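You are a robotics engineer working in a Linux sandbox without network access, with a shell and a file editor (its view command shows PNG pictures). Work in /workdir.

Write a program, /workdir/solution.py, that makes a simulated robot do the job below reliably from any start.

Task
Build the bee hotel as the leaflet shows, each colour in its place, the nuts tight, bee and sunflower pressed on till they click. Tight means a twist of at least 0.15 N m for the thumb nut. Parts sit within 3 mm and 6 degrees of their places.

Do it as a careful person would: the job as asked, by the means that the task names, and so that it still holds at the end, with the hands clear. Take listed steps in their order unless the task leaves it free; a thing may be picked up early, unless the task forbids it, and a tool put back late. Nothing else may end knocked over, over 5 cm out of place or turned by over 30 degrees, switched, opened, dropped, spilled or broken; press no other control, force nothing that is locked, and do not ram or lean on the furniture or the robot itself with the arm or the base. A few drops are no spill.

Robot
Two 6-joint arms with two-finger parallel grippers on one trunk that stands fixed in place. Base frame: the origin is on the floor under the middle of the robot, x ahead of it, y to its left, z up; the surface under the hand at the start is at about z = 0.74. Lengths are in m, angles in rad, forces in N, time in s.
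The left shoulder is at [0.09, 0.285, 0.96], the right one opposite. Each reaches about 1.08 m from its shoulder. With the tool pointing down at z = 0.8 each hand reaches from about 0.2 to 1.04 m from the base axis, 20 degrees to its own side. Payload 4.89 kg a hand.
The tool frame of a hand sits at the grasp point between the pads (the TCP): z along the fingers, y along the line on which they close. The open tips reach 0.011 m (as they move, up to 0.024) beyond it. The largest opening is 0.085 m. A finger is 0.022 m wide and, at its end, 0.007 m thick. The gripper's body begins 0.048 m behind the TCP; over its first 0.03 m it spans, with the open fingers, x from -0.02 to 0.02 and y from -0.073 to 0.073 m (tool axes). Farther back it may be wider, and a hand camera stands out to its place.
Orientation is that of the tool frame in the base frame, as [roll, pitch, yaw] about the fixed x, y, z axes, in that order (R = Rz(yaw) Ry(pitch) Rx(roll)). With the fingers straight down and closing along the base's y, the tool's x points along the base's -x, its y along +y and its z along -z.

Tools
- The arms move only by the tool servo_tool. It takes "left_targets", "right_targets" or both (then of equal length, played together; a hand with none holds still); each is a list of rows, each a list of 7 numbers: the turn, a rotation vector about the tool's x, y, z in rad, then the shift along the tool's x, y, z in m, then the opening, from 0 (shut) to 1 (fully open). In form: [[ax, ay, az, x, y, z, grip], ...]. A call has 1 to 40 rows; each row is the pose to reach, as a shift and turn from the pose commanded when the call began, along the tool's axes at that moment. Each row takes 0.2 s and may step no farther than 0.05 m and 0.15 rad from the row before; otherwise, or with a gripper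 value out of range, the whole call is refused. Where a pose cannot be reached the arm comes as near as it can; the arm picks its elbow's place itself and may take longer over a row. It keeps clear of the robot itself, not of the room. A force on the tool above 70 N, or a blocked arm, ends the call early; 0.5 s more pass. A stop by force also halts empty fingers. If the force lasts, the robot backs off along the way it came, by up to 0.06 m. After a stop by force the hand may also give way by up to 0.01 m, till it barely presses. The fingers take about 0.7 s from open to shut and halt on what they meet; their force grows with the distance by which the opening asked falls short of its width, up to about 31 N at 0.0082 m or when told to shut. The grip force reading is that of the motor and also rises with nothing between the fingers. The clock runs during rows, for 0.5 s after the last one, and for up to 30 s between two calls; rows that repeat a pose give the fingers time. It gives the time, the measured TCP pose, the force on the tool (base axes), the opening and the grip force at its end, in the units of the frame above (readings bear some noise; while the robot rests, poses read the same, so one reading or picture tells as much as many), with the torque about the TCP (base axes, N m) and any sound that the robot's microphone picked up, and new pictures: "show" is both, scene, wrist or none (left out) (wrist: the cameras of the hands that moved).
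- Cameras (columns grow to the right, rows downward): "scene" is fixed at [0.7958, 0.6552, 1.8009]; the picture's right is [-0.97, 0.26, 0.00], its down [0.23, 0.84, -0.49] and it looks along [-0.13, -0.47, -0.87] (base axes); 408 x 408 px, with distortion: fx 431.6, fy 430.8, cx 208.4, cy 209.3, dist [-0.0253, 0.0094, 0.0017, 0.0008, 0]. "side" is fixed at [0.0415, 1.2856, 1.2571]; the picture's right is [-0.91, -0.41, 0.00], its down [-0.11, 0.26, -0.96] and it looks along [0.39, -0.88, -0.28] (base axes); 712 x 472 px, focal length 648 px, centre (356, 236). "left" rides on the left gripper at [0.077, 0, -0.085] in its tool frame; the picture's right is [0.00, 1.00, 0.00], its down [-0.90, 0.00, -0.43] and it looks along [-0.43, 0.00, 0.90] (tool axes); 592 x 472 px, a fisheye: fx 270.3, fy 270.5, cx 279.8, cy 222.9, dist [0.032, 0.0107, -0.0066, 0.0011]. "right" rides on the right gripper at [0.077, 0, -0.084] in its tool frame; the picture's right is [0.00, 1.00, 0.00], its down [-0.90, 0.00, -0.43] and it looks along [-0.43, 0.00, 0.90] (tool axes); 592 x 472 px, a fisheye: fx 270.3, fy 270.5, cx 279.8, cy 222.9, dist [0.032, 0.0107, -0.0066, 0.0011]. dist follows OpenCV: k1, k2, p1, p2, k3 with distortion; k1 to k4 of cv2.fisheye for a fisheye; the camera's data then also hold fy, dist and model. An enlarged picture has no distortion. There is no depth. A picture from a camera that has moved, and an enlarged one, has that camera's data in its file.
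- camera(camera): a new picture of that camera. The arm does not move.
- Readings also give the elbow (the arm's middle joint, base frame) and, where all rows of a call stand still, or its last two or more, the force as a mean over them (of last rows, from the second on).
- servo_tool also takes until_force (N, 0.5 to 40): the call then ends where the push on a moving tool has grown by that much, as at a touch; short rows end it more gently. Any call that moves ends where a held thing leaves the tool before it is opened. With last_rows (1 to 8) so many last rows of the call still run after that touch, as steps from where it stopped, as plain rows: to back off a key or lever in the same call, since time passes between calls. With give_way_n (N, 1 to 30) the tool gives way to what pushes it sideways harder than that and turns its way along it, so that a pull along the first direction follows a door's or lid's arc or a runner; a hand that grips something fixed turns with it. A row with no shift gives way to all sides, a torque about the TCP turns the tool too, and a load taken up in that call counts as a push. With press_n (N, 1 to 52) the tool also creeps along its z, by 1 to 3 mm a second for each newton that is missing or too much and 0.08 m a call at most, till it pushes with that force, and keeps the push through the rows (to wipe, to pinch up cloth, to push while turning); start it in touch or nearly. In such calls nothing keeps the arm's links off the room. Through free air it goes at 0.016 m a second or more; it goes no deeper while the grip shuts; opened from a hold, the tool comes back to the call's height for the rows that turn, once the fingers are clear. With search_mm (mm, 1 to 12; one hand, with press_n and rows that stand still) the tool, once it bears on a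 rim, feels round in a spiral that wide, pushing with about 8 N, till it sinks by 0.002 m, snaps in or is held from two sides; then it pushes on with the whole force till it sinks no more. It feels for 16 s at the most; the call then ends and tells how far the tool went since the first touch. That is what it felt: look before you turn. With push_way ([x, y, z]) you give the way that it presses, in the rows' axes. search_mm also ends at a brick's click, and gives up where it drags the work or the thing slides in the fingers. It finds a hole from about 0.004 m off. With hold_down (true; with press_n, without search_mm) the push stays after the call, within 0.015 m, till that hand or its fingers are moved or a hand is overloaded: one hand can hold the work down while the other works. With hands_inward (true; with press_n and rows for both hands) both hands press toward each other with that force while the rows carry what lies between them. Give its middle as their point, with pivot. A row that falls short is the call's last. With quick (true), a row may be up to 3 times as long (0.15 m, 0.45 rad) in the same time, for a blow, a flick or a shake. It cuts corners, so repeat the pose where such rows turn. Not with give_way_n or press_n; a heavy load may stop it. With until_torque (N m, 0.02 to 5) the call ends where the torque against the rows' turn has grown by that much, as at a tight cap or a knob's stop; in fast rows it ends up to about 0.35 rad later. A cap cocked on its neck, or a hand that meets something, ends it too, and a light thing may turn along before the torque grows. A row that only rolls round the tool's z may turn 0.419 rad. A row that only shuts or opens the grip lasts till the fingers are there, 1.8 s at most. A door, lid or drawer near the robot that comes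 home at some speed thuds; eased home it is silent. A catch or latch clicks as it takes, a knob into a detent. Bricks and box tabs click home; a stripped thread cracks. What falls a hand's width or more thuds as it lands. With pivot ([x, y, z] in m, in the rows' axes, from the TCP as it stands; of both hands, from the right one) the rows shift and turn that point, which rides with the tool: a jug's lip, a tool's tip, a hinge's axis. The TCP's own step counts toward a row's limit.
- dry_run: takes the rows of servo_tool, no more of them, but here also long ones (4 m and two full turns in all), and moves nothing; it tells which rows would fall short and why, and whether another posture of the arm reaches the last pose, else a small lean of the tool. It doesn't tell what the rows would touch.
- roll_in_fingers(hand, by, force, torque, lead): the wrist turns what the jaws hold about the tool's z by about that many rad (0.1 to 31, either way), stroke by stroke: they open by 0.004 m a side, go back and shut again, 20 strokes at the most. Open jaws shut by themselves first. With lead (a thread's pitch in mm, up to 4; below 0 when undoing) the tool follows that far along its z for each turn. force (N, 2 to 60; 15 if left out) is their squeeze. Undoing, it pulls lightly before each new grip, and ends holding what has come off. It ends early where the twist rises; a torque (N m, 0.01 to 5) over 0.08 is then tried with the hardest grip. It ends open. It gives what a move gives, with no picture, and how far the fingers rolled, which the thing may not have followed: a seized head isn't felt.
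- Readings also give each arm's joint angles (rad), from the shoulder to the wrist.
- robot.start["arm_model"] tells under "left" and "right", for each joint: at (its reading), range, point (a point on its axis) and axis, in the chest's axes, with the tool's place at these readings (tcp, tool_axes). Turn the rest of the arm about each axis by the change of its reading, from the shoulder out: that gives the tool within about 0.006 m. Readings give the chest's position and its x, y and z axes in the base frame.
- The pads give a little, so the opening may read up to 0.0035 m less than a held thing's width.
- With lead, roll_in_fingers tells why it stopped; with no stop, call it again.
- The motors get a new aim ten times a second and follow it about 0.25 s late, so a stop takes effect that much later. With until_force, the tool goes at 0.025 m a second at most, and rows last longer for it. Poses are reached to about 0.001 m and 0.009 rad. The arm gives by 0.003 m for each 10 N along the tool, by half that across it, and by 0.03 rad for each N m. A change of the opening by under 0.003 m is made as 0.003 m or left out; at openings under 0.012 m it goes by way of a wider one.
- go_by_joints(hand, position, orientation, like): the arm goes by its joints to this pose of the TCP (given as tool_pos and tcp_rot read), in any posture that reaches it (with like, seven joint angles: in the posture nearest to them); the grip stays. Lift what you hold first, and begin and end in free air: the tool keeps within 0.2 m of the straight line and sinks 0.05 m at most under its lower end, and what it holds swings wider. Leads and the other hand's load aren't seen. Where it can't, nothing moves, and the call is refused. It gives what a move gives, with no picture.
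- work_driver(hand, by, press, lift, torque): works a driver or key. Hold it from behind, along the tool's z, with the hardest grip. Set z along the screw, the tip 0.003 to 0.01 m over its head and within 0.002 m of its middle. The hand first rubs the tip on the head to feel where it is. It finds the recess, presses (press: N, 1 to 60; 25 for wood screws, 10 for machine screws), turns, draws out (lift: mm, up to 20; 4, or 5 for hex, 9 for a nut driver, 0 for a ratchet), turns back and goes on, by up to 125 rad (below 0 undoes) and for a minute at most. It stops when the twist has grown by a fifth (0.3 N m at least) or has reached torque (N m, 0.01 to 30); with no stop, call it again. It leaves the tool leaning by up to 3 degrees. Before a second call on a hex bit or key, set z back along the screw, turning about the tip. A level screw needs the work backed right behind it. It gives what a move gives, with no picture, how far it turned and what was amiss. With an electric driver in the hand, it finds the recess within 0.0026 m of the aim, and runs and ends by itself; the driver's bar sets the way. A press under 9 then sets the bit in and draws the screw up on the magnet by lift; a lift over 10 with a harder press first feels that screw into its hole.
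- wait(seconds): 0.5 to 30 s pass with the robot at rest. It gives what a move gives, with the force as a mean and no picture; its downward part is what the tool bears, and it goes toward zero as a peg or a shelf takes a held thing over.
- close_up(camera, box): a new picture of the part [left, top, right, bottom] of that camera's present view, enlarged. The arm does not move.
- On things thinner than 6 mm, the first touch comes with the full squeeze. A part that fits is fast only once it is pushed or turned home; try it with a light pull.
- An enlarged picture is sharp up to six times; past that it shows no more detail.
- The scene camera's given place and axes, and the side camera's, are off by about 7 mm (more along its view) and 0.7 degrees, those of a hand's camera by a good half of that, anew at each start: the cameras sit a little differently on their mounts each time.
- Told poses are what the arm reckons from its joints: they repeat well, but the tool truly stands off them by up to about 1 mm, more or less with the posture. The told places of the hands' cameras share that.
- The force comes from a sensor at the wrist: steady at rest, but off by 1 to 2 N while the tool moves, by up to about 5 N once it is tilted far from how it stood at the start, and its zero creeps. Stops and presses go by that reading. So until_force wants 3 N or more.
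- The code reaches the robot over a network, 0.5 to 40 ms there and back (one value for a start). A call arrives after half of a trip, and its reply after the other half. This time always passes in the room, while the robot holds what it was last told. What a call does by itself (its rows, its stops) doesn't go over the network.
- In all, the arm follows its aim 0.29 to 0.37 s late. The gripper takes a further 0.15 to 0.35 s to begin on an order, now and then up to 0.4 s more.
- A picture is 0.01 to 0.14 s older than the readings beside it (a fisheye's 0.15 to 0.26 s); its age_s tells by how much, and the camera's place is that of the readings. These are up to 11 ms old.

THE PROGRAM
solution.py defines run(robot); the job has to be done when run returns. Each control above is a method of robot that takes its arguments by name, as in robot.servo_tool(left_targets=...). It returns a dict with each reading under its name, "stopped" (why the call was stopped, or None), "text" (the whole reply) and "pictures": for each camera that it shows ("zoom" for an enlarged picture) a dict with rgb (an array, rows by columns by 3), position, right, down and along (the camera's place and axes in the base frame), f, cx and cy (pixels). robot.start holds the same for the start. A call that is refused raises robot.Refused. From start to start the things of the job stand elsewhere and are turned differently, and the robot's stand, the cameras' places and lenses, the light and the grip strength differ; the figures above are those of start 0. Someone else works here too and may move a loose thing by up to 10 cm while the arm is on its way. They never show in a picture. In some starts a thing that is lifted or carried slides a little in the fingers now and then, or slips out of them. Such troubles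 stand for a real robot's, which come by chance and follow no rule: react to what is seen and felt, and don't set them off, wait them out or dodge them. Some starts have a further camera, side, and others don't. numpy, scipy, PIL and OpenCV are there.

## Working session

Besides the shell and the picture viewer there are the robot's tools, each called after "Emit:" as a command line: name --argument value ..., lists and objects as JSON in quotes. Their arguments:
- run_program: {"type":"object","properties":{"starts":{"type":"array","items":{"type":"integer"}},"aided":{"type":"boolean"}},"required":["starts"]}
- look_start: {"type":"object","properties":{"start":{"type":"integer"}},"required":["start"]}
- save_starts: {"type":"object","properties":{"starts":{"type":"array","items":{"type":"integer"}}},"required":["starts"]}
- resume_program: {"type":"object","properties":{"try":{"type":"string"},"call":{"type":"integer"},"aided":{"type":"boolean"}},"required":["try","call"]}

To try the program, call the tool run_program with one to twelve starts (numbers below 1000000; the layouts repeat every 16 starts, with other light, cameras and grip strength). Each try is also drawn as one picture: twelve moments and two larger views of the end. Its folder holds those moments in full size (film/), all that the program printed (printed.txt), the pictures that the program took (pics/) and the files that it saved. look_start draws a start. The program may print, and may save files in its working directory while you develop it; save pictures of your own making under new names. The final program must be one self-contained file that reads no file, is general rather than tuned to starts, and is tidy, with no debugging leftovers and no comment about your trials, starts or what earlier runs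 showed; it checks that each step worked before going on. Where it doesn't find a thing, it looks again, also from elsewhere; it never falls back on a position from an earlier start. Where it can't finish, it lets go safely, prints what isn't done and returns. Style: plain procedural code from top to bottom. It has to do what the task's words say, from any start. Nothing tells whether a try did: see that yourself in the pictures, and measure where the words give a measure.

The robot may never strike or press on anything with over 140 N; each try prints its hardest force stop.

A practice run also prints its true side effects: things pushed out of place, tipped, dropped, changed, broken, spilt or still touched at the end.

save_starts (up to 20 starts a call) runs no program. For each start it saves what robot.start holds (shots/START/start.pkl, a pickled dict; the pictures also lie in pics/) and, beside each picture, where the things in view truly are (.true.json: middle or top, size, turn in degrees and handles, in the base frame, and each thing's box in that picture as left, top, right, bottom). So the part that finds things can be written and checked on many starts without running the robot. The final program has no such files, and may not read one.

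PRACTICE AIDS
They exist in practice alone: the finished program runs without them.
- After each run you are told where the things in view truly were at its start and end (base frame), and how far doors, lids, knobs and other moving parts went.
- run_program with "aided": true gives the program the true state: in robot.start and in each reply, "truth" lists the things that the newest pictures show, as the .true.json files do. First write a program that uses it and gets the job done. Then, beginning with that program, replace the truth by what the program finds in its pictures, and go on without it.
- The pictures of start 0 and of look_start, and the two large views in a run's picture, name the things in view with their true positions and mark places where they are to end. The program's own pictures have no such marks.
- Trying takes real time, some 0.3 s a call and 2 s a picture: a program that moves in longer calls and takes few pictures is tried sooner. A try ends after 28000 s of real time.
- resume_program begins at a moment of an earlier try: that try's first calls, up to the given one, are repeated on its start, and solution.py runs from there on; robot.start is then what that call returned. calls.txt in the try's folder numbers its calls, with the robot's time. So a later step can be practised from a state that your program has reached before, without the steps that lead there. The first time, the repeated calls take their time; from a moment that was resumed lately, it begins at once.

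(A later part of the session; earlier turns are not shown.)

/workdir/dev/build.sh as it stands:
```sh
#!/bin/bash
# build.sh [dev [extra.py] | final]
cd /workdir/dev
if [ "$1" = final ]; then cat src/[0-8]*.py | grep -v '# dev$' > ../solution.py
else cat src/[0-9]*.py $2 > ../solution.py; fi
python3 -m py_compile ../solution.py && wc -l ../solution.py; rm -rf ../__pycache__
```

```bash
cd /workdir/dev; cat src/70_fit.py src/80_run.py src/90_dev.py; cat x7.py; cat drop.py
```

```text
# ---------------------------------------------------------------- fitting a part

# For each kind: the height over its place at which it begins to fit, and how near it must come in the fingers.
FITS = {'cane': (30, 24), 'slat': (10, 5), 'rim': (18, 2.5), 'nut': (9, 7.3), 'sunflower': (6, 3), 'bee': (6, 3)}
TIGHT = 0.2                  # N m at the wrist: the twist asked for, and a margin for the sensor's noise
THREAD_PITCH = 1.0


def put_in_place(hand, thing, place):
    """Carries a part over its place and lowers it in; where it sticks, it looks and tries again."""
    board = first('board')
    mouth, near_enough = FITS[thing['kind']]
    height = CARRY_HEIGHT - 8 - place[2, 3]
    tool = tool_for(thing, board['pose'] @ place)
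    if not (reaches(hand, tool, -4) and reaches(hand, raised(tool, height), -4)):
        set_down(hand, thing)
        raise Trouble(f'the {name_of(thing)} has to be taken anew')
    travel(hand, raised(tool, height))
    for offset in ((0, 0), (0, 0), polar(0.9, 0), polar(0.9, 120), polar(0.9, 240)):
        if not grips(hand, thing):
            raise Trouble(f'the {name_of(thing)} slipped out')
        measure_in_hand(hand, thing)
        measure_stand(hand, board)
        left = lower(hand, thing, board['pose'] @ frame(*offset) @ place, 66 if thing['colour'] == 'white' else mouth,
                     release_height(thing) or -2.5)
        if left < near_enough:
            thing.update(holder=board, pose=place)
            return
        move(hand, raised(tool_of(hand), 9), 3.0)
    raise Trouble(f'the {name_of(thing)} does not go in')


def press(hand, force):
    play(hand, [tool_of(hand)] * 12, press_n=force, push_way=[float(v) for v in -tool_of(hand)[2, :3]])


def push_home(hand, thing, force):
    """Presses on a part with the shut fingertips, and returns how far it then stands above its place."""
    tool = pose_of(thing) @ thing['plan']['grasp']
    lowest_tip = np.array([-11 * np.sign(round(tool[2, 0], 1)), 0, fingertip_reach(0)])
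    spot = raised(pose_of(thing) @ thing['plan']['seat'], GRIPS[thing['kind']]['top'])
    tool[:3, 3] += spot[:3, 3] - carried(tool, lowest_tip)
    travel(hand, raised(tool, 35), 0.0)
    touched = move(hand, raised(tool, -5), 2.0, until_force=5)['stopped']
    if touched:
        press(hand, force)
    height = tool_of(hand)[2, 3] - tool[2, 3]
    print('  pushed', bool(touched), round(height, 2), hands[hand]['force'])  # dev
    move(hand, raised(tool_of(hand), 25), 5.0)
    if not touched:
        forget(thing)
        raise Missing(f'the {name_of(thing)} is not in its place')
    return height


def check_seated(hand, thing):
    height = height_over_place(hand, thing)
    if (height is None or height > 1.8) and push_home(hand, thing, 10) > 2.2:
        raise Trouble(f'the {name_of(thing)} does not go home')


def check_clicked(hand, thing):
    for force in (25, 40, None):
        if 'snap' in link['heard'] or 'click' in link['heard']:
            return
        if force:
            push_home(hand, thing, force)
    raise Trouble(f'the {name_of(thing)} does not click')


def roll(hand, angle, step, **options):
    """Turns the wrist about the line of the fingers; an angle above 0 screws a nut on."""
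    count = int(np.ceil(abs(angle) / step))
    rows = [[0, 0, float(angle * (k + 1) / count), 0, 0, 0, hands[hand]['asked'] / FULL_OPENING] for k in range(count)]
    return call('servo_tool', **{hand + '_targets': rows}, **options)


def tool_on_nut(hand, nut, wrist_roll, height):
    upright = frame(*raised(pose_of(nut), height)[:3, 3])
    return upright @ grasp_at('nut', frame(yaw=posture(hand, upright @ pointing_down())[0] + wrist_roll), 0)


def free_rolls(hand, nut):
    """The widest range over which the wrist can roll above a nut with the hand clear of all that stands around."""
    points = points_of([thing for thing in resting_things() if thing['holder'] is None and thing['kind'] != 'board'])
    blocked = [-2.9] + [angle for angle in np.arange(-2.7, 2.8, 0.2)
                        if clearance(hand, tool_on_nut(hand, nut, angle, 0), gripper_boxes(40), points) < 12] + [2.9]
    widest = np.diff(blocked).argmax()
    return blocked[widest] + 0.2, blocked[widest + 1] - 0.2


def start_thread(hand, nut):
    """Gives a nut that rests on the tip of its stud a first part turn, so that it stays on."""
    stud = frame(*pose_of(nut)[:3, 3])
    angle = np.clip(posture(hand, tool_of(hand))[2] - free_rolls(hand, nut)[0], 0.1, 1.5)
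    play(hand, [stud @ frame(yaw=-a) @ inv(stud) @ tool_of(hand) for a in np.linspace(0, angle, 13)], press_n=3)


def screw_on(hand, nut, height):
    """Spins a nut down in strokes, then turns it on in small steps, and tells whether the twist got high enough.

    The hand presses down as it turns, so that the hotel does not turn along on the table."""
    low, high = free_rolls(hand, nut)
    stroke, idle, twists = max(0.4, high - low - 0.8), [], []
    for _ in range(12):
        reply = move(hand, tool_on_nut(hand, nut, high, max(height, 0.0)), 4.0, until_force=6)
        idle.append(reply[hand + '_torque'][2])
        if not reply['stopped']:
            set_opening(hand, 0)
        if not grips(hand, nut):
            raise Trouble('the fingers did not get hold of the nut')
        print('  stroke %.1f h %.1f z %.1f idle %.2f' % (stroke, height, (tool_of(hand) - tool_on_nut(hand, nut, high, 0))[2, 3], idle[-1]), end='')  # dev
        reply = roll(hand, stroke, 0.4, press_n=7, until_torque=0.1)
        print(' -> roll %.2f T %.2f z %.1f' % (posture(hand, tool_of(hand))[2], reply[hand + '_torque'][2], (tool_of(hand) - tool_on_nut(hand, nut, high, 0))[2, 3]), hands[hand]['force'], reply['time_s'])  # dev
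        if reply['stopped']:
            break
        set_opening(hand, GRIPS['nut']['width'] + GRIPS['nut']['spare'])
        roll(hand, -stroke, 0.4)
        height -= stroke / (2 * np.pi) * THREAD_PITCH
    else:
        return False
    for _ in range(8):
        twists.append(roll(hand, 0.1, 0.1, press_n=8)[hand + '_torque'][2] - np.mean(idle))
        if sum(reading >= TIGHT for reading in twists) == 2:
            break
    print('  twists', np.round(twists, 2), 'z %.1f' % (tool_of(hand) - tool_on_nut(hand, nut, high, 0))[2, 3])  # dev
    return sum(reading >= TIGHT for reading in twists) == 2


def tighten(hand, nut):
    """Screws a nut on until it is tight, and sees that it then lies on the rim."""
    tight = False
    for _ in range(7):
        travel(hand, tool_on_nut(hand, nut, free_rolls(hand, nut)[1], 32), GRIPS['nut']['width'] + GRIPS['nut']['spare'])
        measure_stand(hand, first('board'))
        height = height_over_place(hand, nut)
        if height is None:
            forget(nut)
            raise Missing('the nut is not on its stud')
        if tight and height < 2.5:
            return
        tight = screw_on(hand, nut, height)
        let_go(hand, nut)
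    raise Trouble('the nut does not get tight')


def rests_in(thing, place):
    """Whether a loose part stands in this place of the board, though it may not be home yet."""
    offset = inv(first('board')['pose'] @ place) @ pose_of(thing)
    askew = min(abs(wrapped(yaw_of(offset) - turn)) for turn in GRIPS[thing['kind']]['turns'])
    return (thing['holder'] is None and norm(offset[:2, 3]) < 3 and offset[2, 3] < FITS[thing['kind']][0] - 1
            and (askew < 0.08 or thing['kind'] in ('cane', 'nut')))


def fit(kind, colour, place):
    """Goes on with a step of the leaflet from where it stands, and tells whether it is done."""
    board = first('board')
    if any(thing['fallen'] for thing in things):
        stand_up_one()
        return False
    parts = [thing for thing in all_like(kind, colour) if not thing['done']]
    if not parts:
        raise Missing(f'no {name_of(new_thing(kind, colour))} is to be seen')
    for thing in parts:
        if link['plan'] and rests_in(thing, place):
            thing.update(holder=board, pose=place @ frame(yaw=link['plan']['turn']), plan=link['plan'])
    thing = next((one for one in parts if one['holder'] and one['holder']['kind'] != 'rack'), None)
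    if thing is None:
        if not within_reach(board['pose']) and not any(rim['done'] for rim in all_like('rim', None)):
            draw_board_nearer()
            return False
        plan = link['plan'] = plan_for(parts, place)
        thing = plan['thing']
        if not grasp(plan):
            return False
        lift(plan)
        if not plan['direct']:
            set_down(plan['hand'], thing)
            return False
    hand, snaps_on = thing['plan']['hand'], kind in ('sunflower', 'bee')
    if thing['holder'] is not board:
        link['heard'] = ''
        put_in_place(hand, thing, place @ frame(yaw=thing['plan']['turn']))
        if kind == 'nut':
            start_thread(hand, thing)
        if snaps_on:
            press(hand, 20)
        let_go(hand, thing)
    if snaps_on:
        check_clicked(hand, thing)
    if kind == 'nut':
        tighten(hand, thing)
    else:
        check_seated(hand, thing)
    thing['done'] = True
    return True


# ---------------------------------------------------------------- the job

def begin(robot):
    link['robot'] = robot
    take_readings(robot.start)
    for hand, state in hands.items():
        state['shoulder'] = 1000 * (np.array(robot.start['chest position']) + robot.start['arm_model'][hand]['point'][0])
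        state['lens'] = wide_picture(hand, robot.start)


def look_round():
    pics = survey_pictures()
    find_furniture(pics)
    for hand in HANDS[::-1]:
        calibrate(hand)
    find_parts(pics, untouched=True)
    return True


def free_hands():
    """Takes both hands up out of the work, and tells whether a part has slipped out of one."""
    slipped = False
    for hand, state in hands.items():
        for thing in load_of(state):
            set_opening(hand, 0)
            if not grips(hand, thing):
                forget(thing)
                slipped = True
        if state['asked'] == 0 and not load_of(state):
            set_opening(hand, state['opening'] + LETTING_GO)
        move(hand, at_carry_height(hand, tool_of(hand), boxes_with_load(hand)), 8.0)
    return slipped


def persist(action, *arguments):
    """Repeats an action until it is done; after a trouble it frees the hands and, if need be, looks round again."""
    trouble, look_again = None, False
    for _ in range(14):
        try:
            if trouble:
                look_again |= free_hands()
            if look_again:
                find_parts(survey_pictures())
            trouble, look_again = None, False
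            if action(*arguments):
                return
        except Trouble as new_trouble:
            trouble = new_trouble
            look_again |= isinstance(trouble, Missing)
            print(f'Trouble: {trouble}.')
            dev_save()  # dev
    raise trouble or Trouble('the step makes no headway')


def withdraw(hand):
    """Stands what a hand still holds on the table, and takes the hand away from the work."""
    try:
        for thing in load_of(hands[hand]):
            set_down(hand, thing)
        park(hand)
    except Trouble as trouble:
        print(f'The {hand} hand stays where it is: {trouble}.')


def run(robot):
    begin(robot)
    steps = list(STEPS)
    try:
        persist(look_round)
        while steps:
            dev_save()  # dev
            persist(fit, *steps[0])
            steps.pop(0)
        print('The bee hotel is built.')
    except Trouble as trouble:
        print(f'Stopped, as {trouble}. Not done:', ', '.join(name_of(new_thing(*step[:2])) for step in steps))
        with contextlib.suppress(Trouble):
            free_hands()
    for hand in HANDS:
        withdraw(hand)


# ---- practice hooks
import pickle, os, time, copy, builtins
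def print(*a, **k):
    with open('log.txt', 'a') as f: builtins.print(*a, file=f, **k)
DEV = dict(n=0, calls=0, raw=[])
_call = call
def call(control, **arguments):
    reply = _call(control, **arguments)
    DEV['calls'] += 1; DEV['reply'] = reply
    for line in reply['text'].split('\n'):
        if 'sound' in line.lower() or 'hear' in line.lower(): print('    [call %d] %s' % (DEV['calls'], line))
    if reply.get('stopped'): print('    [call %d] stopped: %s' % (DEV['calls'], reply['stopped'].replace('the force on the tool changed by as much as was asked; the commanded pose now lies on the row\'s line, as far along as the tool got', 'touch').replace('the torque grew by the amount asked; the commanded pose is now the measured one', 'twist at')))
    return reply
_prepare = prepare
def prepare(raw, hand, tool, opening, load=()):
    pic = _prepare(raw, hand, tool, opening, load)
    DEV['n'] += 1; pic['n'] = DEV['n']
    light = {h: {k: v for k, v in s.items() if k != 'lens'} for h, s in hands.items()}
    L = [dict(t, plan=t.get('plan') and dict(t['plan'], thing=None), holder=None, held_by=next((h for h in HANDS if t['holder'] is hands[h]), None), holder_at=next((i for i, o in enumerate(things) if o is t['holder']), None)) for t in things]
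    pickle.dump(dict(raw=raw, hand=hand, tool=tool, opening=opening, things=L, hands=light, camera_error=camera_error, table_height=table_height, table_tint=table_tint, call=DEV['calls']), open('p%03d.pkl' % DEV['n'], 'wb'))
    return pic
def dev_show(pic, name):
    im = np.ascontiguousarray(pic['rgb'][..., ::-1].astype(np.uint8))
    for t in things:
        if t['kind'] in ('table', 'leaflet') or t['done']: continue
        if norm(pose_of(t)[:2, 3] - pic['tool'][:2, 3]) > 170: continue
        P, _ = edges_in_view(pic, t, pose_of(t))
        if len(P):
            for u in project(pic, carried(pose_of(t), P)):
                if abs(u).max() < 2000: cv2.circle(im, tuple(int(v) for v in np.round(u * 16)), 14, (255, 0, 255), -1, cv2.LINE_AA, 4)
    cv2.putText(im, '%d %s' % (pic['n'], name), (4, 20), 0, .7, (0, 0, 255), 2)
    cv2.imwrite('v%03d.jpg' % pic['n'], im)
    print('      (v%03d call %d)' % (pic['n'], DEV['calls']))
def dev_save():
    L = [dict(t, plan=t.get('plan') and dict(t['plan'], thing=None), holder=None, held_by=next((h for h in HANDS if t['holder'] is hands[h]), None), holder_at=next((i for i, o in enumerate(things) if o is t['holder']), None)) for t in things]
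    pickle.dump(dict(things=L, hands={h: {k: v for k, v in s.items()} for h, s in hands.items()}, camera_error=camera_error, table_height=table_height, table_tint=table_tint), open('state%04d.pkl' % DEV['calls'], 'wb'))
    print('  [state at call %d]' % DEV['calls'])
def dev_load(path):
    D = pickle.load(open(path, 'rb'))
    things[:] = D['things']
    for h in HANDS: hands[h].update(D['hands'][h])
    for t in things:
        t['holder'] = hands[t['held_by']] if t['held_by'] else things[t['holder_at']] if t['holder_at'] is not None else None
    for t in things:
        t.setdefault('moves', 0); t.setdefault('tries', 0); t.setdefault('fallen', False)
        if t.get('plan'): t['plan'].setdefault('width', GRIPS[t['kind']]['width'])
        if t.get('plan'): t['plan']['thing'] = t
    camera_error.update(D['camera_error']); table_height.update(D['table_height']); table_tint.update(D['table_tint'])
    return D
np.set_printoptions(suppress=True, linewidth=200)
def dev_examined(pics, thing, spot, pose, share, hits):
    pickle.dump(dict(ns=[p['n'] for p in pics], spot=spot, at=next(i for i, t in enumerate(things) if t is thing)), open('ex%03d.pkl' % pics[-1]['n'], 'wb')) if pics else None
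    if pose is None: return print('  examine: nothing')
    thing['pose'] = pose
    print('  examine', name_of(thing), 'share %.2f hits %d' % (share, hits), 'middle', (middle_of(thing) - [0, 0, table_height['left']]).round(1), 'lean %.2f' % lean_of(pose), 'up in part', pose[2, :3].round(2), '(x%03d call %d)' % (pics[-1]['n'], DEV['calls']))
    ims = []
    for pic in pics:
        im = np.ascontiguousarray(pic['rgb'][..., ::-1].astype(np.uint8))
        for u in project(pic, carried(pose, next(edges_in_view(pic, thing, pose)))):
            if abs(u).max() < 2000: cv2.circle(im, tuple(int(v) for v in np.round(u * 16)), 18, (255, 0, 255), -1, cv2.LINE_AA, 4)
        ims.append(cv2.resize(im, (400, 400), interpolation=cv2.INTER_AREA))
    cv2.imwrite('x%03d.jpg' % pics[-1]['n'], np.hstack(ims))
    thing['pose'] = np.eye(4)
# practice only: open the fingers on the way, to stand in for a slip
DROP = dict(rng=None, p={}, done=set(), step=None, most=99)
_travel = travel
def travel(hand, goal, opening=None):
    load = load_of(hands[hand])
    if load and 'direct' in load[0]['plan'] and DROP['step'] not in DROP['done'] and len(DROP['done']) < DROP['most'] and DROP['rng'].random() < DROP['p'].get(load[0]['kind'], 0):
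        DROP['done'].add(DROP['step'])
        if norm(tool_of(other_hand(hand))[:3, 3] - rest_pose(other_hand(hand))[:3, 3]) > 30: park(other_hand(hand))
        way = way_to(hand, goal); n = int(DROP['rng'].integers(min(2, len(way) - 1), len(way))); rows = []; wide = load[0]['plan']['width'] + 5
        for i, pose in enumerate((way + [way[-1]] * 4)[:min(n + 4, 39)]):
            c = inv(tool_of(hand)) @ pose; turn = Rotation.from_matrix(c[:3, :3]).as_rotvec()
            if norm(turn) > 2.7: break
            rows.append([*map(float, turn), *map(float, c[:3, 3] / 1000), 0.0 if i < n else wide / 85])
        hands[hand]['asked'] = wide
        call('servo_tool', **{hand + '_targets': rows}); set_opening(hand, wide)
        raise Trouble('DROPPED %s at row %d of %d, %s' % (name_of(load[0]), n, len(way), tool_of(hand)[:3, 3].round()))
    return _travel(hand, goal, opening)
_fit = fit
def fit(kind, colour, place):
    DROP['step'] = tuple(place[:3, 3].round())
    return _fit(kind, colour, place)
_begin = begin
def begin(robot):
    _begin(robot)
    DROP['rng'] = np.random.default_rng(int(robot.start['pictures']['left']['rgb'].sum()))
def persist(action, *arguments):
    trouble, look_again, surveys = None, False, 0
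    for _ in range(10):
        try:
            if trouble:
                look_again |= free_hands()
            if look_again:
                surveys += 1
                if surveys > DROP.get('surveys', 2): break
                find_parts(survey_pictures())
            trouble, look_again = None, False
            dev_save()
            if action(*arguments):
                return
        except Trouble as new_trouble:
            trouble = new_trouble
            look_again |= isinstance(trouble, Missing)
            print(f'Trouble: {trouble}.')
            dev_save()  # dev
    print('Stopped this step')
    for t in things: t['fallen'] = False
    for t in [t for t in things if lean_of(pose_of(t)) > .3 and t['holder'] is None]: t['done'] = True
def tumble(kind, colour, swing):
    thing = all_like(kind, colour)[0]
    spot = free_spots(thing)[0]
    plan = cheapest_plan(thing, [pose_of(thing)], [-0.7 * np.sign(swing)] if kind not in ('rim', 'slat') else [0])
    if plan['cost'] == np.inf: plan = cheapest_plan(thing, [pose_of(thing)], TILTS)
    if not grasp(plan): return False
    lift(plan); hand = plan['hand']
    goals = [raised(spot, 60 if kind != 'rim' else 110) @ frame(z=15) @ pointing_down(y, swing) for y in ALL_ROUND]
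    goal = min((g for g in goals if reaches(hand, g, 10)), key=lambda g: abs(posture(hand, g)[2]))
    _travel(hand, goal); set_opening(hand, plan['width'] + 10)
    forget(thing); print('Trouble: TUMBLED', kind); return True
def recovered():
    if any(t['fallen'] for t in things):
        stand_up_one(); return False
    return True
def run(robot):
    begin(robot); persist(look_round); rng = DROP['rng']; DROP['surveys'] = 2
    for group in ([('nut', None), ('sunflower', None), ('bee', None), ('slat', 'white')], [('nut', None), ('sunflower', None), ('bee', None), ('rim', None)]):
        for kind, colour in group:
            if all_like(kind, colour): persist(tumble, kind, colour, float(rng.choice([-1, 1]) * rng.uniform(.6, .95)) * (.4 if kind == 'rim' else 1))
            find_parts(survey_pictures()); persist(recovered)
    for hand in HANDS: withdraw(hand)
# practice only: open the fingers on the way, to stand in for a slip
DROP = dict(rng=None, p={}, done=set(), step=None, most=99)
_travel = travel
def travel(hand, goal, opening=None):
    load = load_of(hands[hand])
    if load and 'direct' in load[0]['plan'] and DROP['step'] not in DROP['done'] and len(DROP['done']) < DROP['most'] and DROP['rng'].random() < DROP['p'].get(load[0]['kind'], 0):
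        DROP['done'].add(DROP['step'])
        if norm(tool_of(other_hand(hand))[:3, 3] - rest_pose(other_hand(hand))[:3, 3]) > 30: park(other_hand(hand))
        way = way_to(hand, goal); n = int(DROP['rng'].integers(min(2, len(way) - 1), len(way))); rows = []; wide = load[0]['plan']['width'] + 5
        for i, pose in enumerate((way + [way[-1]] * 4)[:min(n + 4, 39)]):
            c = inv(tool_of(hand)) @ pose; turn = Rotation.from_matrix(c[:3, :3]).as_rotvec()
            if norm(turn) > 2.7: break
            rows.append([*map(float, turn), *map(float, c[:3, 3] / 1000), 0.0 if i < n else wide / 85])
        hands[hand]['asked'] = wide
        call('servo_tool', **{hand + '_targets': rows}); set_opening(hand, wide)
        raise Trouble('DROPPED %s at row %d of %d, %s' % (name_of(load[0]), n, len(way), tool_of(hand)[:3, 3].round()))
    return _travel(hand, goal, opening)
_fit = fit
def fit(kind, colour, place):
    DROP['step'] = tuple(place[:3, 3].round())
    return _fit(kind, colour, place)
_begin = begin
def begin(robot):
    _begin(robot)
    DROP['rng'] = np.random.default_rng(int(robot.start['pictures']['left']['rgb'].sum()))
def persist(action, *arguments):
    trouble, look_again, surveys = None, False, 0
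    for _ in range(10):
        try:
            if trouble:
                look_again |= free_hands()
            if look_again:
                surveys += 1
                if surveys > DROP.get('surveys', 2): break
                find_parts(survey_pictures())
            trouble, look_again = None, False
            dev_save()
            if action(*arguments):
                return
        except Trouble as new_trouble:
            trouble = new_trouble
            look_again |= isinstance(trouble, Missing)
            print(f'Trouble: {trouble}.')
            dev_save()  # dev
    print('Stopped this step')
    for t in things: t['fallen'] = False
    for t in [t for t in things if lean_of(pose_of(t)) > .3 and t['holder'] is None]: t['done'] = True
```

```bash
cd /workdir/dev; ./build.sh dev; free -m
```

```text
1878 ../solution.py
               total        used        free      shared  buff/cache   available
Mem:            3984         367        3361          13         500        3616
Swap:              0           0           0
```

Emit:
run_program --starts '[41,43,45,46,47,49,51,53]'

```text
start 41: the program ran to its end; ended at 1270 s after 557 calls; force stops 0; side effects: none; picture: runs/024_start41/film.png
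truly, at the start (base frame, m): hexagon back board middle [0.725, -0.151, 0.785], turned 115.0 degrees; brown bamboo cane middle [0.454, 0.02, 0.767], turned 77.0 degrees; beige bamboo cane middle [0.726, 0.371, 0.767], turned 167.0 degrees; green bamboo cane middle [0.517, 0.185, 0.767], turned -157.0 degrees; beige bamboo cane middle [0.969, 0.187, 0.767], turned -165.0 degrees; green bamboo cane middle [0.424, 0.231, 0.767], turned 158.0 degrees; beige bamboo cane middle [0.775, 0.397, 0.767], turned -152.0 degrees; green bamboo cane middle [0.53, 0.123, 0.767], turned -119.0 degrees; yellow wall slat middle [0.602, 0.065, 0.781], turned -75.0 degrees; yellow wall slat middle [0.642, 0.075, 0.781], turned -75.0 degrees; yellow wall slat middle [0.683, 0.086, 0.781], turned -75.0 degrees; white wall slat middle [0.577, -0.342, 0.781], turned -97.0 degrees; white wall slat middle [0.618, -0.347, 0.781], turned -97.0 degrees; white wall slat middle [0.66, -0.352, 0.781], turned -97.0 degrees; hexagon rim middle [0.624, -0.54, 0.747], turned -123.0 degrees; thumb nut middle [0.536, -0.162, 0.747], turned 149.0 degrees
truly, at the end (base frame, m): hexagon back board middle [0.725, -0.147, 0.785], turned 115.0 degrees; brown bamboo cane middle [0.736, -0.142, 0.783], turned 71.0 degrees; beige bamboo cane middle [0.725, -0.114, 0.783], turned 96.0 degrees; green bamboo cane middle [0.749, -0.167, 0.783], turned -169.0 degrees; beige bamboo cane middle [0.765, -0.144, 0.783], turned -150.0 degrees; green bamboo cane middle [0.708, -0.138, 0.783], turned 104.0 degrees; beige bamboo cane middle [0.72, -0.165, 0.783], turned -112.0 degrees; green bamboo cane middle [0.753, -0.118, 0.783], turned 164.0 degrees; yellow wall slat middle [0.71, -0.082, 0.779], turned -155.0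 degrees; yellow wall slat middle [0.699, -0.194, 0.779], turned -35.0 degrees; yellow wall slat middle [0.802, -0.147, 0.779], turned 84.0 degrees; white wall slat middle [0.672, -0.135, 0.779], turned -95.0 degrees; white wall slat middle [0.764, -0.201, 0.779], turned 24.0 degrees; white wall slat middle [0.774, -0.088, 0.779], turned 144.0 degrees; hexagon rim middle [0.737, -0.141, 0.819], turned 115.0 degrees; thumb nut middle [0.681, -0.167, 0.828], turned 138.0 degrees

start 43: the program ran to its end; ended at 1318 s after 568 calls; force stops 0; side effects: none; picture: runs/024_start43/film.png
truly, at the start (base frame, m): hexagon back board middle [0.734, -0.152, 0.785], turned 75.0 degrees; brown bamboo cane middle [0.687, 0.011, 0.767], turned 9.0 degrees; beige bamboo cane middle [0.831, 0.285, 0.767], turned 86.0 degrees; green bamboo cane middle [0.955, 0.062, 0.767], turned 29.0 degrees; beige bamboo cane middle [0.752, 0.275, 0.767], turned -94.0 degrees; green bamboo cane middle [1.05, 0.102, 0.767], turned -149.0 degrees; beige bamboo cane middle [0.57, 0.125, 0.767], turned -129.0 degrees; green bamboo cane middle [0.609, 0.228, 0.767], turned -15.0 degrees; yellow wall slat middle [0.759, 0.068, 0.781], turned -89.0 degrees; yellow wall slat middle [0.801, 0.069, 0.781], turned -89.0 degrees; yellow wall slat middle [0.843, 0.07, 0.781], turned -89.0 degrees; white wall slat middle [0.74, -0.329, 0.781], turned -90.0 degrees; white wall slat middle [0.782, -0.329, 0.781], turned -90.0 degrees; white wall slat middle [0.824, -0.329, 0.781], turned -90.0 degrees; hexagon rim middle [0.928, -0.527, 0.747], turned -26.0 degrees; thumb nut middle [0.892, -0.316, 0.747], turned 179.0 degrees
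truly, at the end (base frame, m): hexagon back board middle [0.734, -0.152, 0.785], turned 75.0 degrees; brown bamboo cane middle [0.746, -0.156, 0.783], turned -36.0 degrees; beige bamboo cane middle [0.766, -0.176, 0.783], turned 41.0 degrees; green bamboo cane middle [0.739, -0.184, 0.783], turned 65.0 degrees; beige bamboo cane middle [0.718, -0.164, 0.783], turned -80.0 degrees; green bamboo cane middle [0.775, -0.149, 0.783], turned 90.0 degrees; beige bamboo cane middle [0.754, -0.128, 0.783], turned 97.0 degrees; green bamboo cane middle [0.726, -0.135, 0.783], turned -111.0 degrees; yellow wall slat middle [0.764, -0.093, 0.779], turned 165.0 degrees; yellow wall slat middle [0.683, -0.172, 0.779], turned -75.0 degrees; yellow wall slat middle [0.793, -0.202, 0.779], turned 45.0 degrees; white wall slat middle [0.701, -0.109, 0.779], turned -135.0 degrees; white wall slat middle [0.73, -0.219, 0.779], turned -15.0 degrees; white wall slat middle [0.81, -0.139, 0.779], turned 105.0 degrees; hexagon rim middle [0.747, -0.156, 0.819], turned 75.0 degrees; thumb nut middle [0.687, -0.14, 0.828], turned 145.0 degrees

start 45: the program ran to its end; ended at 2012 s after 814 calls; force stops 0; side effects: none; picture: runs/024_start45/film.png
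truly, at the start (base frame, m): hexagon back board middle [0.843, -0.084, 0.785], turned 87.0 degrees; brown bamboo cane middle [0.817, 0.354, 0.767], turned -74.0 degrees; beige bamboo cane middle [0.613, -0.065, 0.767], turned -128.0 degrees; green bamboo cane middle [0.894, 0.202, 0.767], turned 44.0 degrees; beige bamboo cane middle [0.607, 0.166, 0.767], turned -20.0 degrees; green bamboo cane middle [0.722, 0.415, 0.767], turned -15.0 degrees; beige bamboo cane middle [0.85, 0.438, 0.767], turned -94.0 degrees; green bamboo cane middle [0.883, 0.311, 0.767], turned 69.0 degrees; yellow wall slat middle [0.713, 0.082, 0.781], turned -61.0 degrees; yellow wall slat middle [0.75, 0.102, 0.781], turned -61.0 degrees; yellow wall slat middle [0.786, 0.122, 0.781], turned -61.0 degrees; white wall slat middle [0.7, -0.242, 0.781], turned -110.0 degrees; white wall slat middle [0.74, -0.256, 0.781], turned -110.0 degrees; white wall slat middle [0.779, -0.27, 0.781], turned -110.0 degrees; hexagon rim middle [0.668, -0.481, 0.747], turned 30.0 degrees; thumb nut middle [1.003, 0.239, 0.747], turned -173.0 degrees
truly, at the end (base frame, m): hexagon back board middle [0.779, -0.071, 0.785], turned 91.0 degrees; brown bamboo cane middle [0.791, -0.071, 0.783], turned -59.0 degrees; beige bamboo cane middle [0.767, -0.086, 0.783], turned -114.0 degrees; green bamboo cane middle [0.817, -0.057, 0.783], turned -26.0 degrees; beige bamboo cane middle [0.791, -0.041, 0.783], turned -126.0 degrees; green bamboo cane middle [0.766, -0.057, 0.783], turned -68.0 degrees; beige bamboo cane middle [0.817, -0.085, 0.783], turned -123.0 degrees; green bamboo cane middle [0.792, -0.1, 0.783], turned 78.0 degrees; yellow wall slat middle [0.792, -0.006, 0.779], turned -179.0 degrees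; yellow wall slat middle [0.735, -0.104, 0.779], turned -60.0 degrees; yellow wall slat middle [0.849, -0.103, 0.779], turned 60.0 degrees; white wall slat middle [0.735, -0.038, 0.779], turned -119.0 degrees; white wall slat middle [0.792, -0.137, 0.779], turned 0.0 degrees; hexagon rim middle [0.792, -0.07, 0.819], turned 90.0 degrees; thumb nut middle [1.003, 0.239, 0.747], turned -173.0 degrees; thumb nut middle [0.61, -0.156, 0.747], turned 152.0 degrees

start 46: the program ran to its end; ended at 1319 s after 569 calls; force stops 0; side effects: none; picture: runs/024_start46/film.png
truly, at the start (base frame, m): hexagon back board middle [0.818, -0.165, 0.785], turned -79.0 degrees; brown bamboo cane middle [0.741, 0.26, 0.767], turned -4.0 degrees; beige bamboo cane middle [0.904, 0.213, 0.767], turned 107.0 degrees; green bamboo cane middle [0.569, 0.35, 0.767], turned -20.0 degrees; beige bamboo cane middle [0.645, 0.059, 0.767], turned -99.0 degrees; green bamboo cane middle [0.891, 0.094, 0.767], turned -61.0 degrees; beige bamboo cane middle [0.86, 0.003, 0.767], turned -88.0 degrees; green bamboo cane middle [0.624, -0.057, 0.767], turned -118.0 degrees; yellow wall slat middle [0.72, 0.084, 0.781], turned -90.0 degrees; yellow wall slat middle [0.762, 0.084, 0.781], turned -90.0 degrees; yellow wall slat middle [0.804, 0.084, 0.781], turned -90.0 degrees; white wall slat middle [0.776, -0.355, 0.781], turned -93.0 degrees; white wall slat middle [0.818, -0.357, 0.781], turned -93.0 degrees; white wall slat middle [0.86, -0.359, 0.781], turned -93.0 degrees; hexagon rim middle [0.782, -0.551, 0.747], turned 44.0 degrees; thumb nut middle [0.852, 0.186, 0.747], turned 91.0 degrees
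truly, at the end (base frame, m): hexagon back board middle [0.82, -0.165, 0.785], turned -80.0 degrees; brown bamboo cane middle [0.807, -0.167, 0.783], turned -54.0 degrees; beige bamboo cane middle [0.781, -0.157, 0.783], turned 87.0 degrees; green bamboo cane middle [0.835, -0.177, 0.783], turned 88.0 degrees; beige bamboo cane middle [0.813, -0.197, 0.783], turned -29.0 degrees; green bamboo cane middle [0.785, -0.186, 0.783], turned -52.0 degrees; beige bamboo cane middle [0.83, -0.15, 0.783], turned -33.0 degrees; green bamboo cane middle [0.803, -0.138, 0.783], turned 156.0 degrees; yellow wall slat middle [0.818, -0.232, 0.779], turned 10.0 degrees; yellow wall slat middle [0.858, -0.125, 0.779], turned 130.0 degrees; yellow wall slat middle [0.746, -0.145, 0.779], turned -110.0 degrees; white wall slat middle [0.869, -0.191, 0.779], turned 70.0 degrees; white wall slat middle [0.797, -0.103, 0.779], turned -170.0 degrees; white wall slat middle [0.757, -0.209, 0.779], turned -50.0 degrees; hexagon rim middle [0.808, -0.168, 0.819], turned -80.0 degrees; thumb nut middle [0.768, -0.12, 0.828], turned 30.0 degrees

start 47: the program ran to its end; ended at 1283 s after 558 calls; force stops 0; side effects: none; picture: runs/024_start47/film.png
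truly, at the start (base frame, m): hexagon back board middle [0.662, -0.106, 0.785], turned -85.0 degrees; brown bamboo cane middle [0.945, 0.151, 0.767], turned -70.0 degrees; beige bamboo cane middle [0.774, 0.028, 0.767], turned -83.0 degrees; green bamboo cane middle [0.707, 0.207, 0.767], turned -8.0 degrees; beige bamboo cane middle [0.857, 0.319, 0.767], turned -70.0 degrees; green bamboo cane middle [0.85, 0.04, 0.767], turned -27.0 degrees; beige bamboo cane middle [0.558, 0.313, 0.767], turned 147.0 degrees; green bamboo cane middle [0.874, 0.16, 0.767], turned 27.0 degrees; yellow wall slat middle [0.616, 0.1, 0.781], turned -90.0 degrees; yellow wall slat middle [0.658, 0.1, 0.781], turned -90.0 degrees; yellow wall slat middle [0.7, 0.1, 0.781], turned -90.0 degrees; white wall slat middle [0.699, -0.301, 0.781], turned -90.0 degrees; white wall slat middle [0.741, -0.301, 0.781], turned -90.0 degrees; white wall slat middle [0.783, -0.3, 0.781], turned -90.0 degrees; hexagon rim middle [0.852, -0.472, 0.747], turned 90.0 degrees; thumb nut middle [0.49, 0.072, 0.747], turned 85.0 degrees
truly, at the end (base frame, m): hexagon back board middle [0.66, -0.106, 0.785], turned -84.0 degrees; brown bamboo cane middle [0.647, -0.107, 0.783], turned -51.0 degrees; beige bamboo cane middle [0.671, -0.09, 0.783], turned 145.0 degrees; green bamboo cane middle [0.674, -0.119, 0.783], turned 153.0 degrees; beige bamboo cane middle [0.62, -0.096, 0.783], turned -94.0 degrees; green bamboo cane middle [0.643, -0.079, 0.783], turned -121.0 degrees; beige bamboo cane middle [0.651, -0.137, 0.783], turned -121.0 degrees; green bamboo cane middle [0.623, -0.125, 0.783], turned 104.0 degrees; yellow wall slat middle [0.655, -0.173, 0.779], turned 6.0 degrees; yellow wall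 slat middle [0.7, -0.069, 0.779], turned 126.0 degrees; yellow wall slat middle [0.588, -0.081, 0.779], turned -114.0 degrees; white wall slat middle [0.708, -0.133, 0.779], turned 66.0 degrees; white wall slat middle [0.64, -0.043, 0.779], turned -174.0 degrees; white wall slat middle [0.595, -0.147, 0.779], turned -54.0 degrees; hexagon rim middle [0.647, -0.107, 0.819], turned -83.0 degrees; thumb nut middle [0.709, -0.101, 0.828], turned -36.0 degrees

start 49: the program ran to its end; ended at 1226 s after 530 calls; force stops 0; side effects: none; picture: runs/024_start49/film.png
truly, at the start (base frame, m): hexagon back board middle [0.736, -0.084, 0.785], turned -108.0 degrees; brown bamboo cane middle [0.847, 0.102, 0.767], turned -25.0 degrees; beige bamboo cane middle [0.951, 0.268, 0.767], turned 29.0 degrees; green bamboo cane middle [0.807, 0.231, 0.767], turned -48.0 degrees; beige bamboo cane middle [0.724, 0.289, 0.767], turned -85.0 degrees; green bamboo cane middle [0.587, 0.101, 0.767], turned 112.0 degrees; beige bamboo cane middle [0.85, 0.279, 0.767], turned 94.0 degrees; green bamboo cane middle [0.788, 0.373, 0.767], turned 150.0 degrees; yellow wall slat middle [0.682, 0.11, 0.781], turned -90.0 degrees; yellow wall slat middle [0.724, 0.11, 0.781], turned -90.0 degrees; yellow wall slat middle [0.766, 0.11, 0.781], turned -90.0 degrees; white wall slat middle [0.719, -0.324, 0.781], turned -67.0 degrees; white wall slat middle [0.758, -0.308, 0.781], turned -67.0 degrees; white wall slat middle [0.797, -0.292, 0.781], turned -67.0 degrees; hexagon rim middle [0.909, -0.552, 0.747], turned 90.0 degrees; thumb nut middle [0.624, 0.251, 0.747], turned 99.0 degrees
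truly, at the end (base frame, m): hexagon back board middle [0.738, -0.082, 0.785], turned -110.0 degrees; brown bamboo cane middle [0.725, -0.078, 0.783], turned -30.0 degrees; beige bamboo cane middle [0.707, -0.055, 0.783], turned -142.0 degrees; green bamboo cane middle [0.697, -0.082, 0.783], turned -63.0 degrees; beige bamboo cane middle [0.715, -0.105, 0.783], turned -16.0 degrees; green bamboo cane middle [0.744, -0.1, 0.783], turned 172.0 degrees; beige bamboo cane middle [0.754, -0.073, 0.783], turned -123.0 degrees; green bamboo cane middle [0.736, -0.051, 0.783], turned 41.0 degrees; yellow wall slat middle [0.702, -0.139, 0.779], turned -21.0 degrees; yellow wall slat middle [0.79, -0.067, 0.779], turned 99.0 degrees; yellow wall slat middle [0.685, -0.027, 0.779], turned -141.0 degrees; white wall slat middle [0.766, -0.129, 0.779], turned 39.0 degrees; white wall slat middle [0.749, -0.017, 0.779], turned 159.0 degrees; white wall slat middle [0.661, -0.088, 0.779], turned -81.0 degrees; hexagon rim middle [0.726, -0.078, 0.819], turned -111.0 degrees; thumb nut middle [0.783, -0.099, 0.828], turned 148.0 degrees

start 51: the program ran to its end; ended at 1416 s after 614 calls; force stops 0; side effects: none; picture: runs/024_start51/film.png
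truly, at the start (base frame, m): hexagon back board middle [0.542, -0.041, 0.785], turned 85.0 degrees; brown bamboo cane middle [0.673, 0.319, 0.767], turned -123.0 degrees; beige bamboo cane middle [0.645, 0.392, 0.767], turned -27.0 degrees; green bamboo cane middle [0.923, 0.225, 0.767], turned 161.0 degrees; beige bamboo cane middle [0.591, 0.113, 0.767], turned -25.0 degrees; green bamboo cane middle [0.577, 0.188, 0.767], turned -180.0 degrees; beige bamboo cane middle [0.44, 0.403, 0.767], turned -5.0 degrees; green bamboo cane middle [0.83, 0.374, 0.767], turned -25.0 degrees; yellow wall slat middle [0.667, 0.171, 0.781], turned -94.0 degrees; yellow wall slat middle [0.709, 0.168, 0.781], turned -94.0 degrees; yellow wall slat middle [0.751, 0.165, 0.781], turned -94.0 degrees; white wall slat middle [0.744, -0.135, 0.781], turned -76.0 degrees; white wall slat middle [0.785, -0.125, 0.781], turned -76.0 degrees; white wall slat middle [0.825, -0.114, 0.781], turned -76.0 degrees; hexagon rim middle [0.685, -0.447, 0.747], turned 6.0 degrees; thumb nut middle [0.808, 0.05, 0.747], turned 179.0 degrees
truly, at the end (base frame, m): hexagon back board middle [0.542, -0.034, 0.785], turned 86.0 degrees; brown bamboo cane middle [0.554, -0.035, 0.783], turned -98.0 degrees; beige bamboo cane middle [0.579, -0.052, 0.783], turned -74.0 degrees; green bamboo cane middle [0.581, -0.023, 0.783], turned 61.0 degrees; beige bamboo cane middle [0.528, -0.048, 0.783], turned -24.0 degrees; green bamboo cane middle [0.53, -0.019, 0.783], turned 160.0 degrees; beige bamboo cane middle [0.556, -0.006, 0.783], turned -129.0 degrees; green bamboo cane middle [0.552, -0.064, 0.783], turned 24.0 degrees; yellow wall slat middle [0.56, 0.03, 0.779], turned 175.0 degrees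; yellow wall slat middle [0.495, -0.063, 0.779], turned -65.0 degrees; yellow wall slat middle [0.608, -0.073, 0.779], turned 55.0 degrees; white wall slat middle [0.501, 0.002, 0.779], turned -125.0 degrees; white wall slat middle [0.549, -0.1, 0.779], turned -5.0 degrees; white wall slat middle [0.614, -0.007, 0.779], turned 116.0 degrees; hexagon rim middle [0.555, -0.035, 0.819], turned 85.0 degrees; thumb nut middle [0.581, -0.091, 0.828], turned -126.0 degrees

start 53: the program ran to its end; ended at 1317 s after 568 calls; force stops 0; side effects: none; picture: runs/024_start53/film.png
truly, at the start (base frame, m): hexagon back board middle [0.779, -0.143, 0.785], turned -4.0 degrees; brown bamboo cane middle [0.777, 0.418, 0.767], turned 108.0 degrees; beige bamboo cane middle [0.618, 0.204, 0.767], turned -45.0 degrees; green bamboo cane middle [0.607, -0.042, 0.767], turned 104.0 degrees; beige bamboo cane middle [0.542, 0.066, 0.767], turned 50.0 degrees; green bamboo cane middle [0.732, 0.29, 0.767], turned -80.0 degrees; beige bamboo cane middle [0.497, 0.255, 0.767], turned -3.0 degrees; green bamboo cane middle [0.81, 0.166, 0.767], turned 19.0 degrees; yellow wall slat middle [0.621, 0.097, 0.781], turned -114.0 degrees; yellow wall slat middle [0.659, 0.079, 0.781], turned -114.0 degrees; yellow wall slat middle [0.697, 0.062, 0.781], turned -114.0 degrees; white wall slat middle [0.604, -0.358, 0.781], turned -69.0 degrees; white wall slat middle [0.643, -0.343, 0.781], turned -69.0 degrees; white wall slat middle [0.682, -0.327, 0.781], turned -69.0 degrees; hexagon rim middle [0.644, -0.601, 0.747], turned 156.0 degrees; thumb nut middle [0.644, -0.132, 0.747], turned -157.0 degrees
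truly, at the end (base frame, m): hexagon back board middle [0.779, -0.143, 0.785], turned -4.0 degrees; brown bamboo cane middle [0.777, -0.155, 0.783], turned 59.0 degrees; beige bamboo cane middle [0.761, -0.18, 0.783], turned -65.0 degrees; green bamboo cane middle [0.793, -0.132, 0.783], turned -12.0 degrees; beige bamboo cane middle [0.765, -0.129, 0.783], turned 0.0 degrees; green bamboo cane middle [0.749, -0.154, 0.783], turned -80.0 degrees; beige bamboo cane middle [0.806, -0.158, 0.783], turned -52.0 degrees; green bamboo cane middle [0.79, -0.182, 0.783], turned 80.0 degrees; yellow wall slat middle [0.843, -0.16, 0.779], turned 86.0 degrees; yellow wall slat middle [0.749, -0.097, 0.779], turned -154.0 degrees; yellow wall slat middle [0.741, -0.209, 0.779], turned -35.0 degrees; white wall slat middle [0.814, -0.101, 0.779], turned 145.0 degrees; white wall slat middle [0.713, -0.15, 0.779], turned -94.0 degrees; white wall slat middle [0.806, -0.214, 0.779], turned 26.0 degrees; hexagon rim middle [0.778, -0.156, 0.819], turned -4.0 degrees; thumb nut middle [0.722, -0.182, 0.828], turned -156.0 degrees
```

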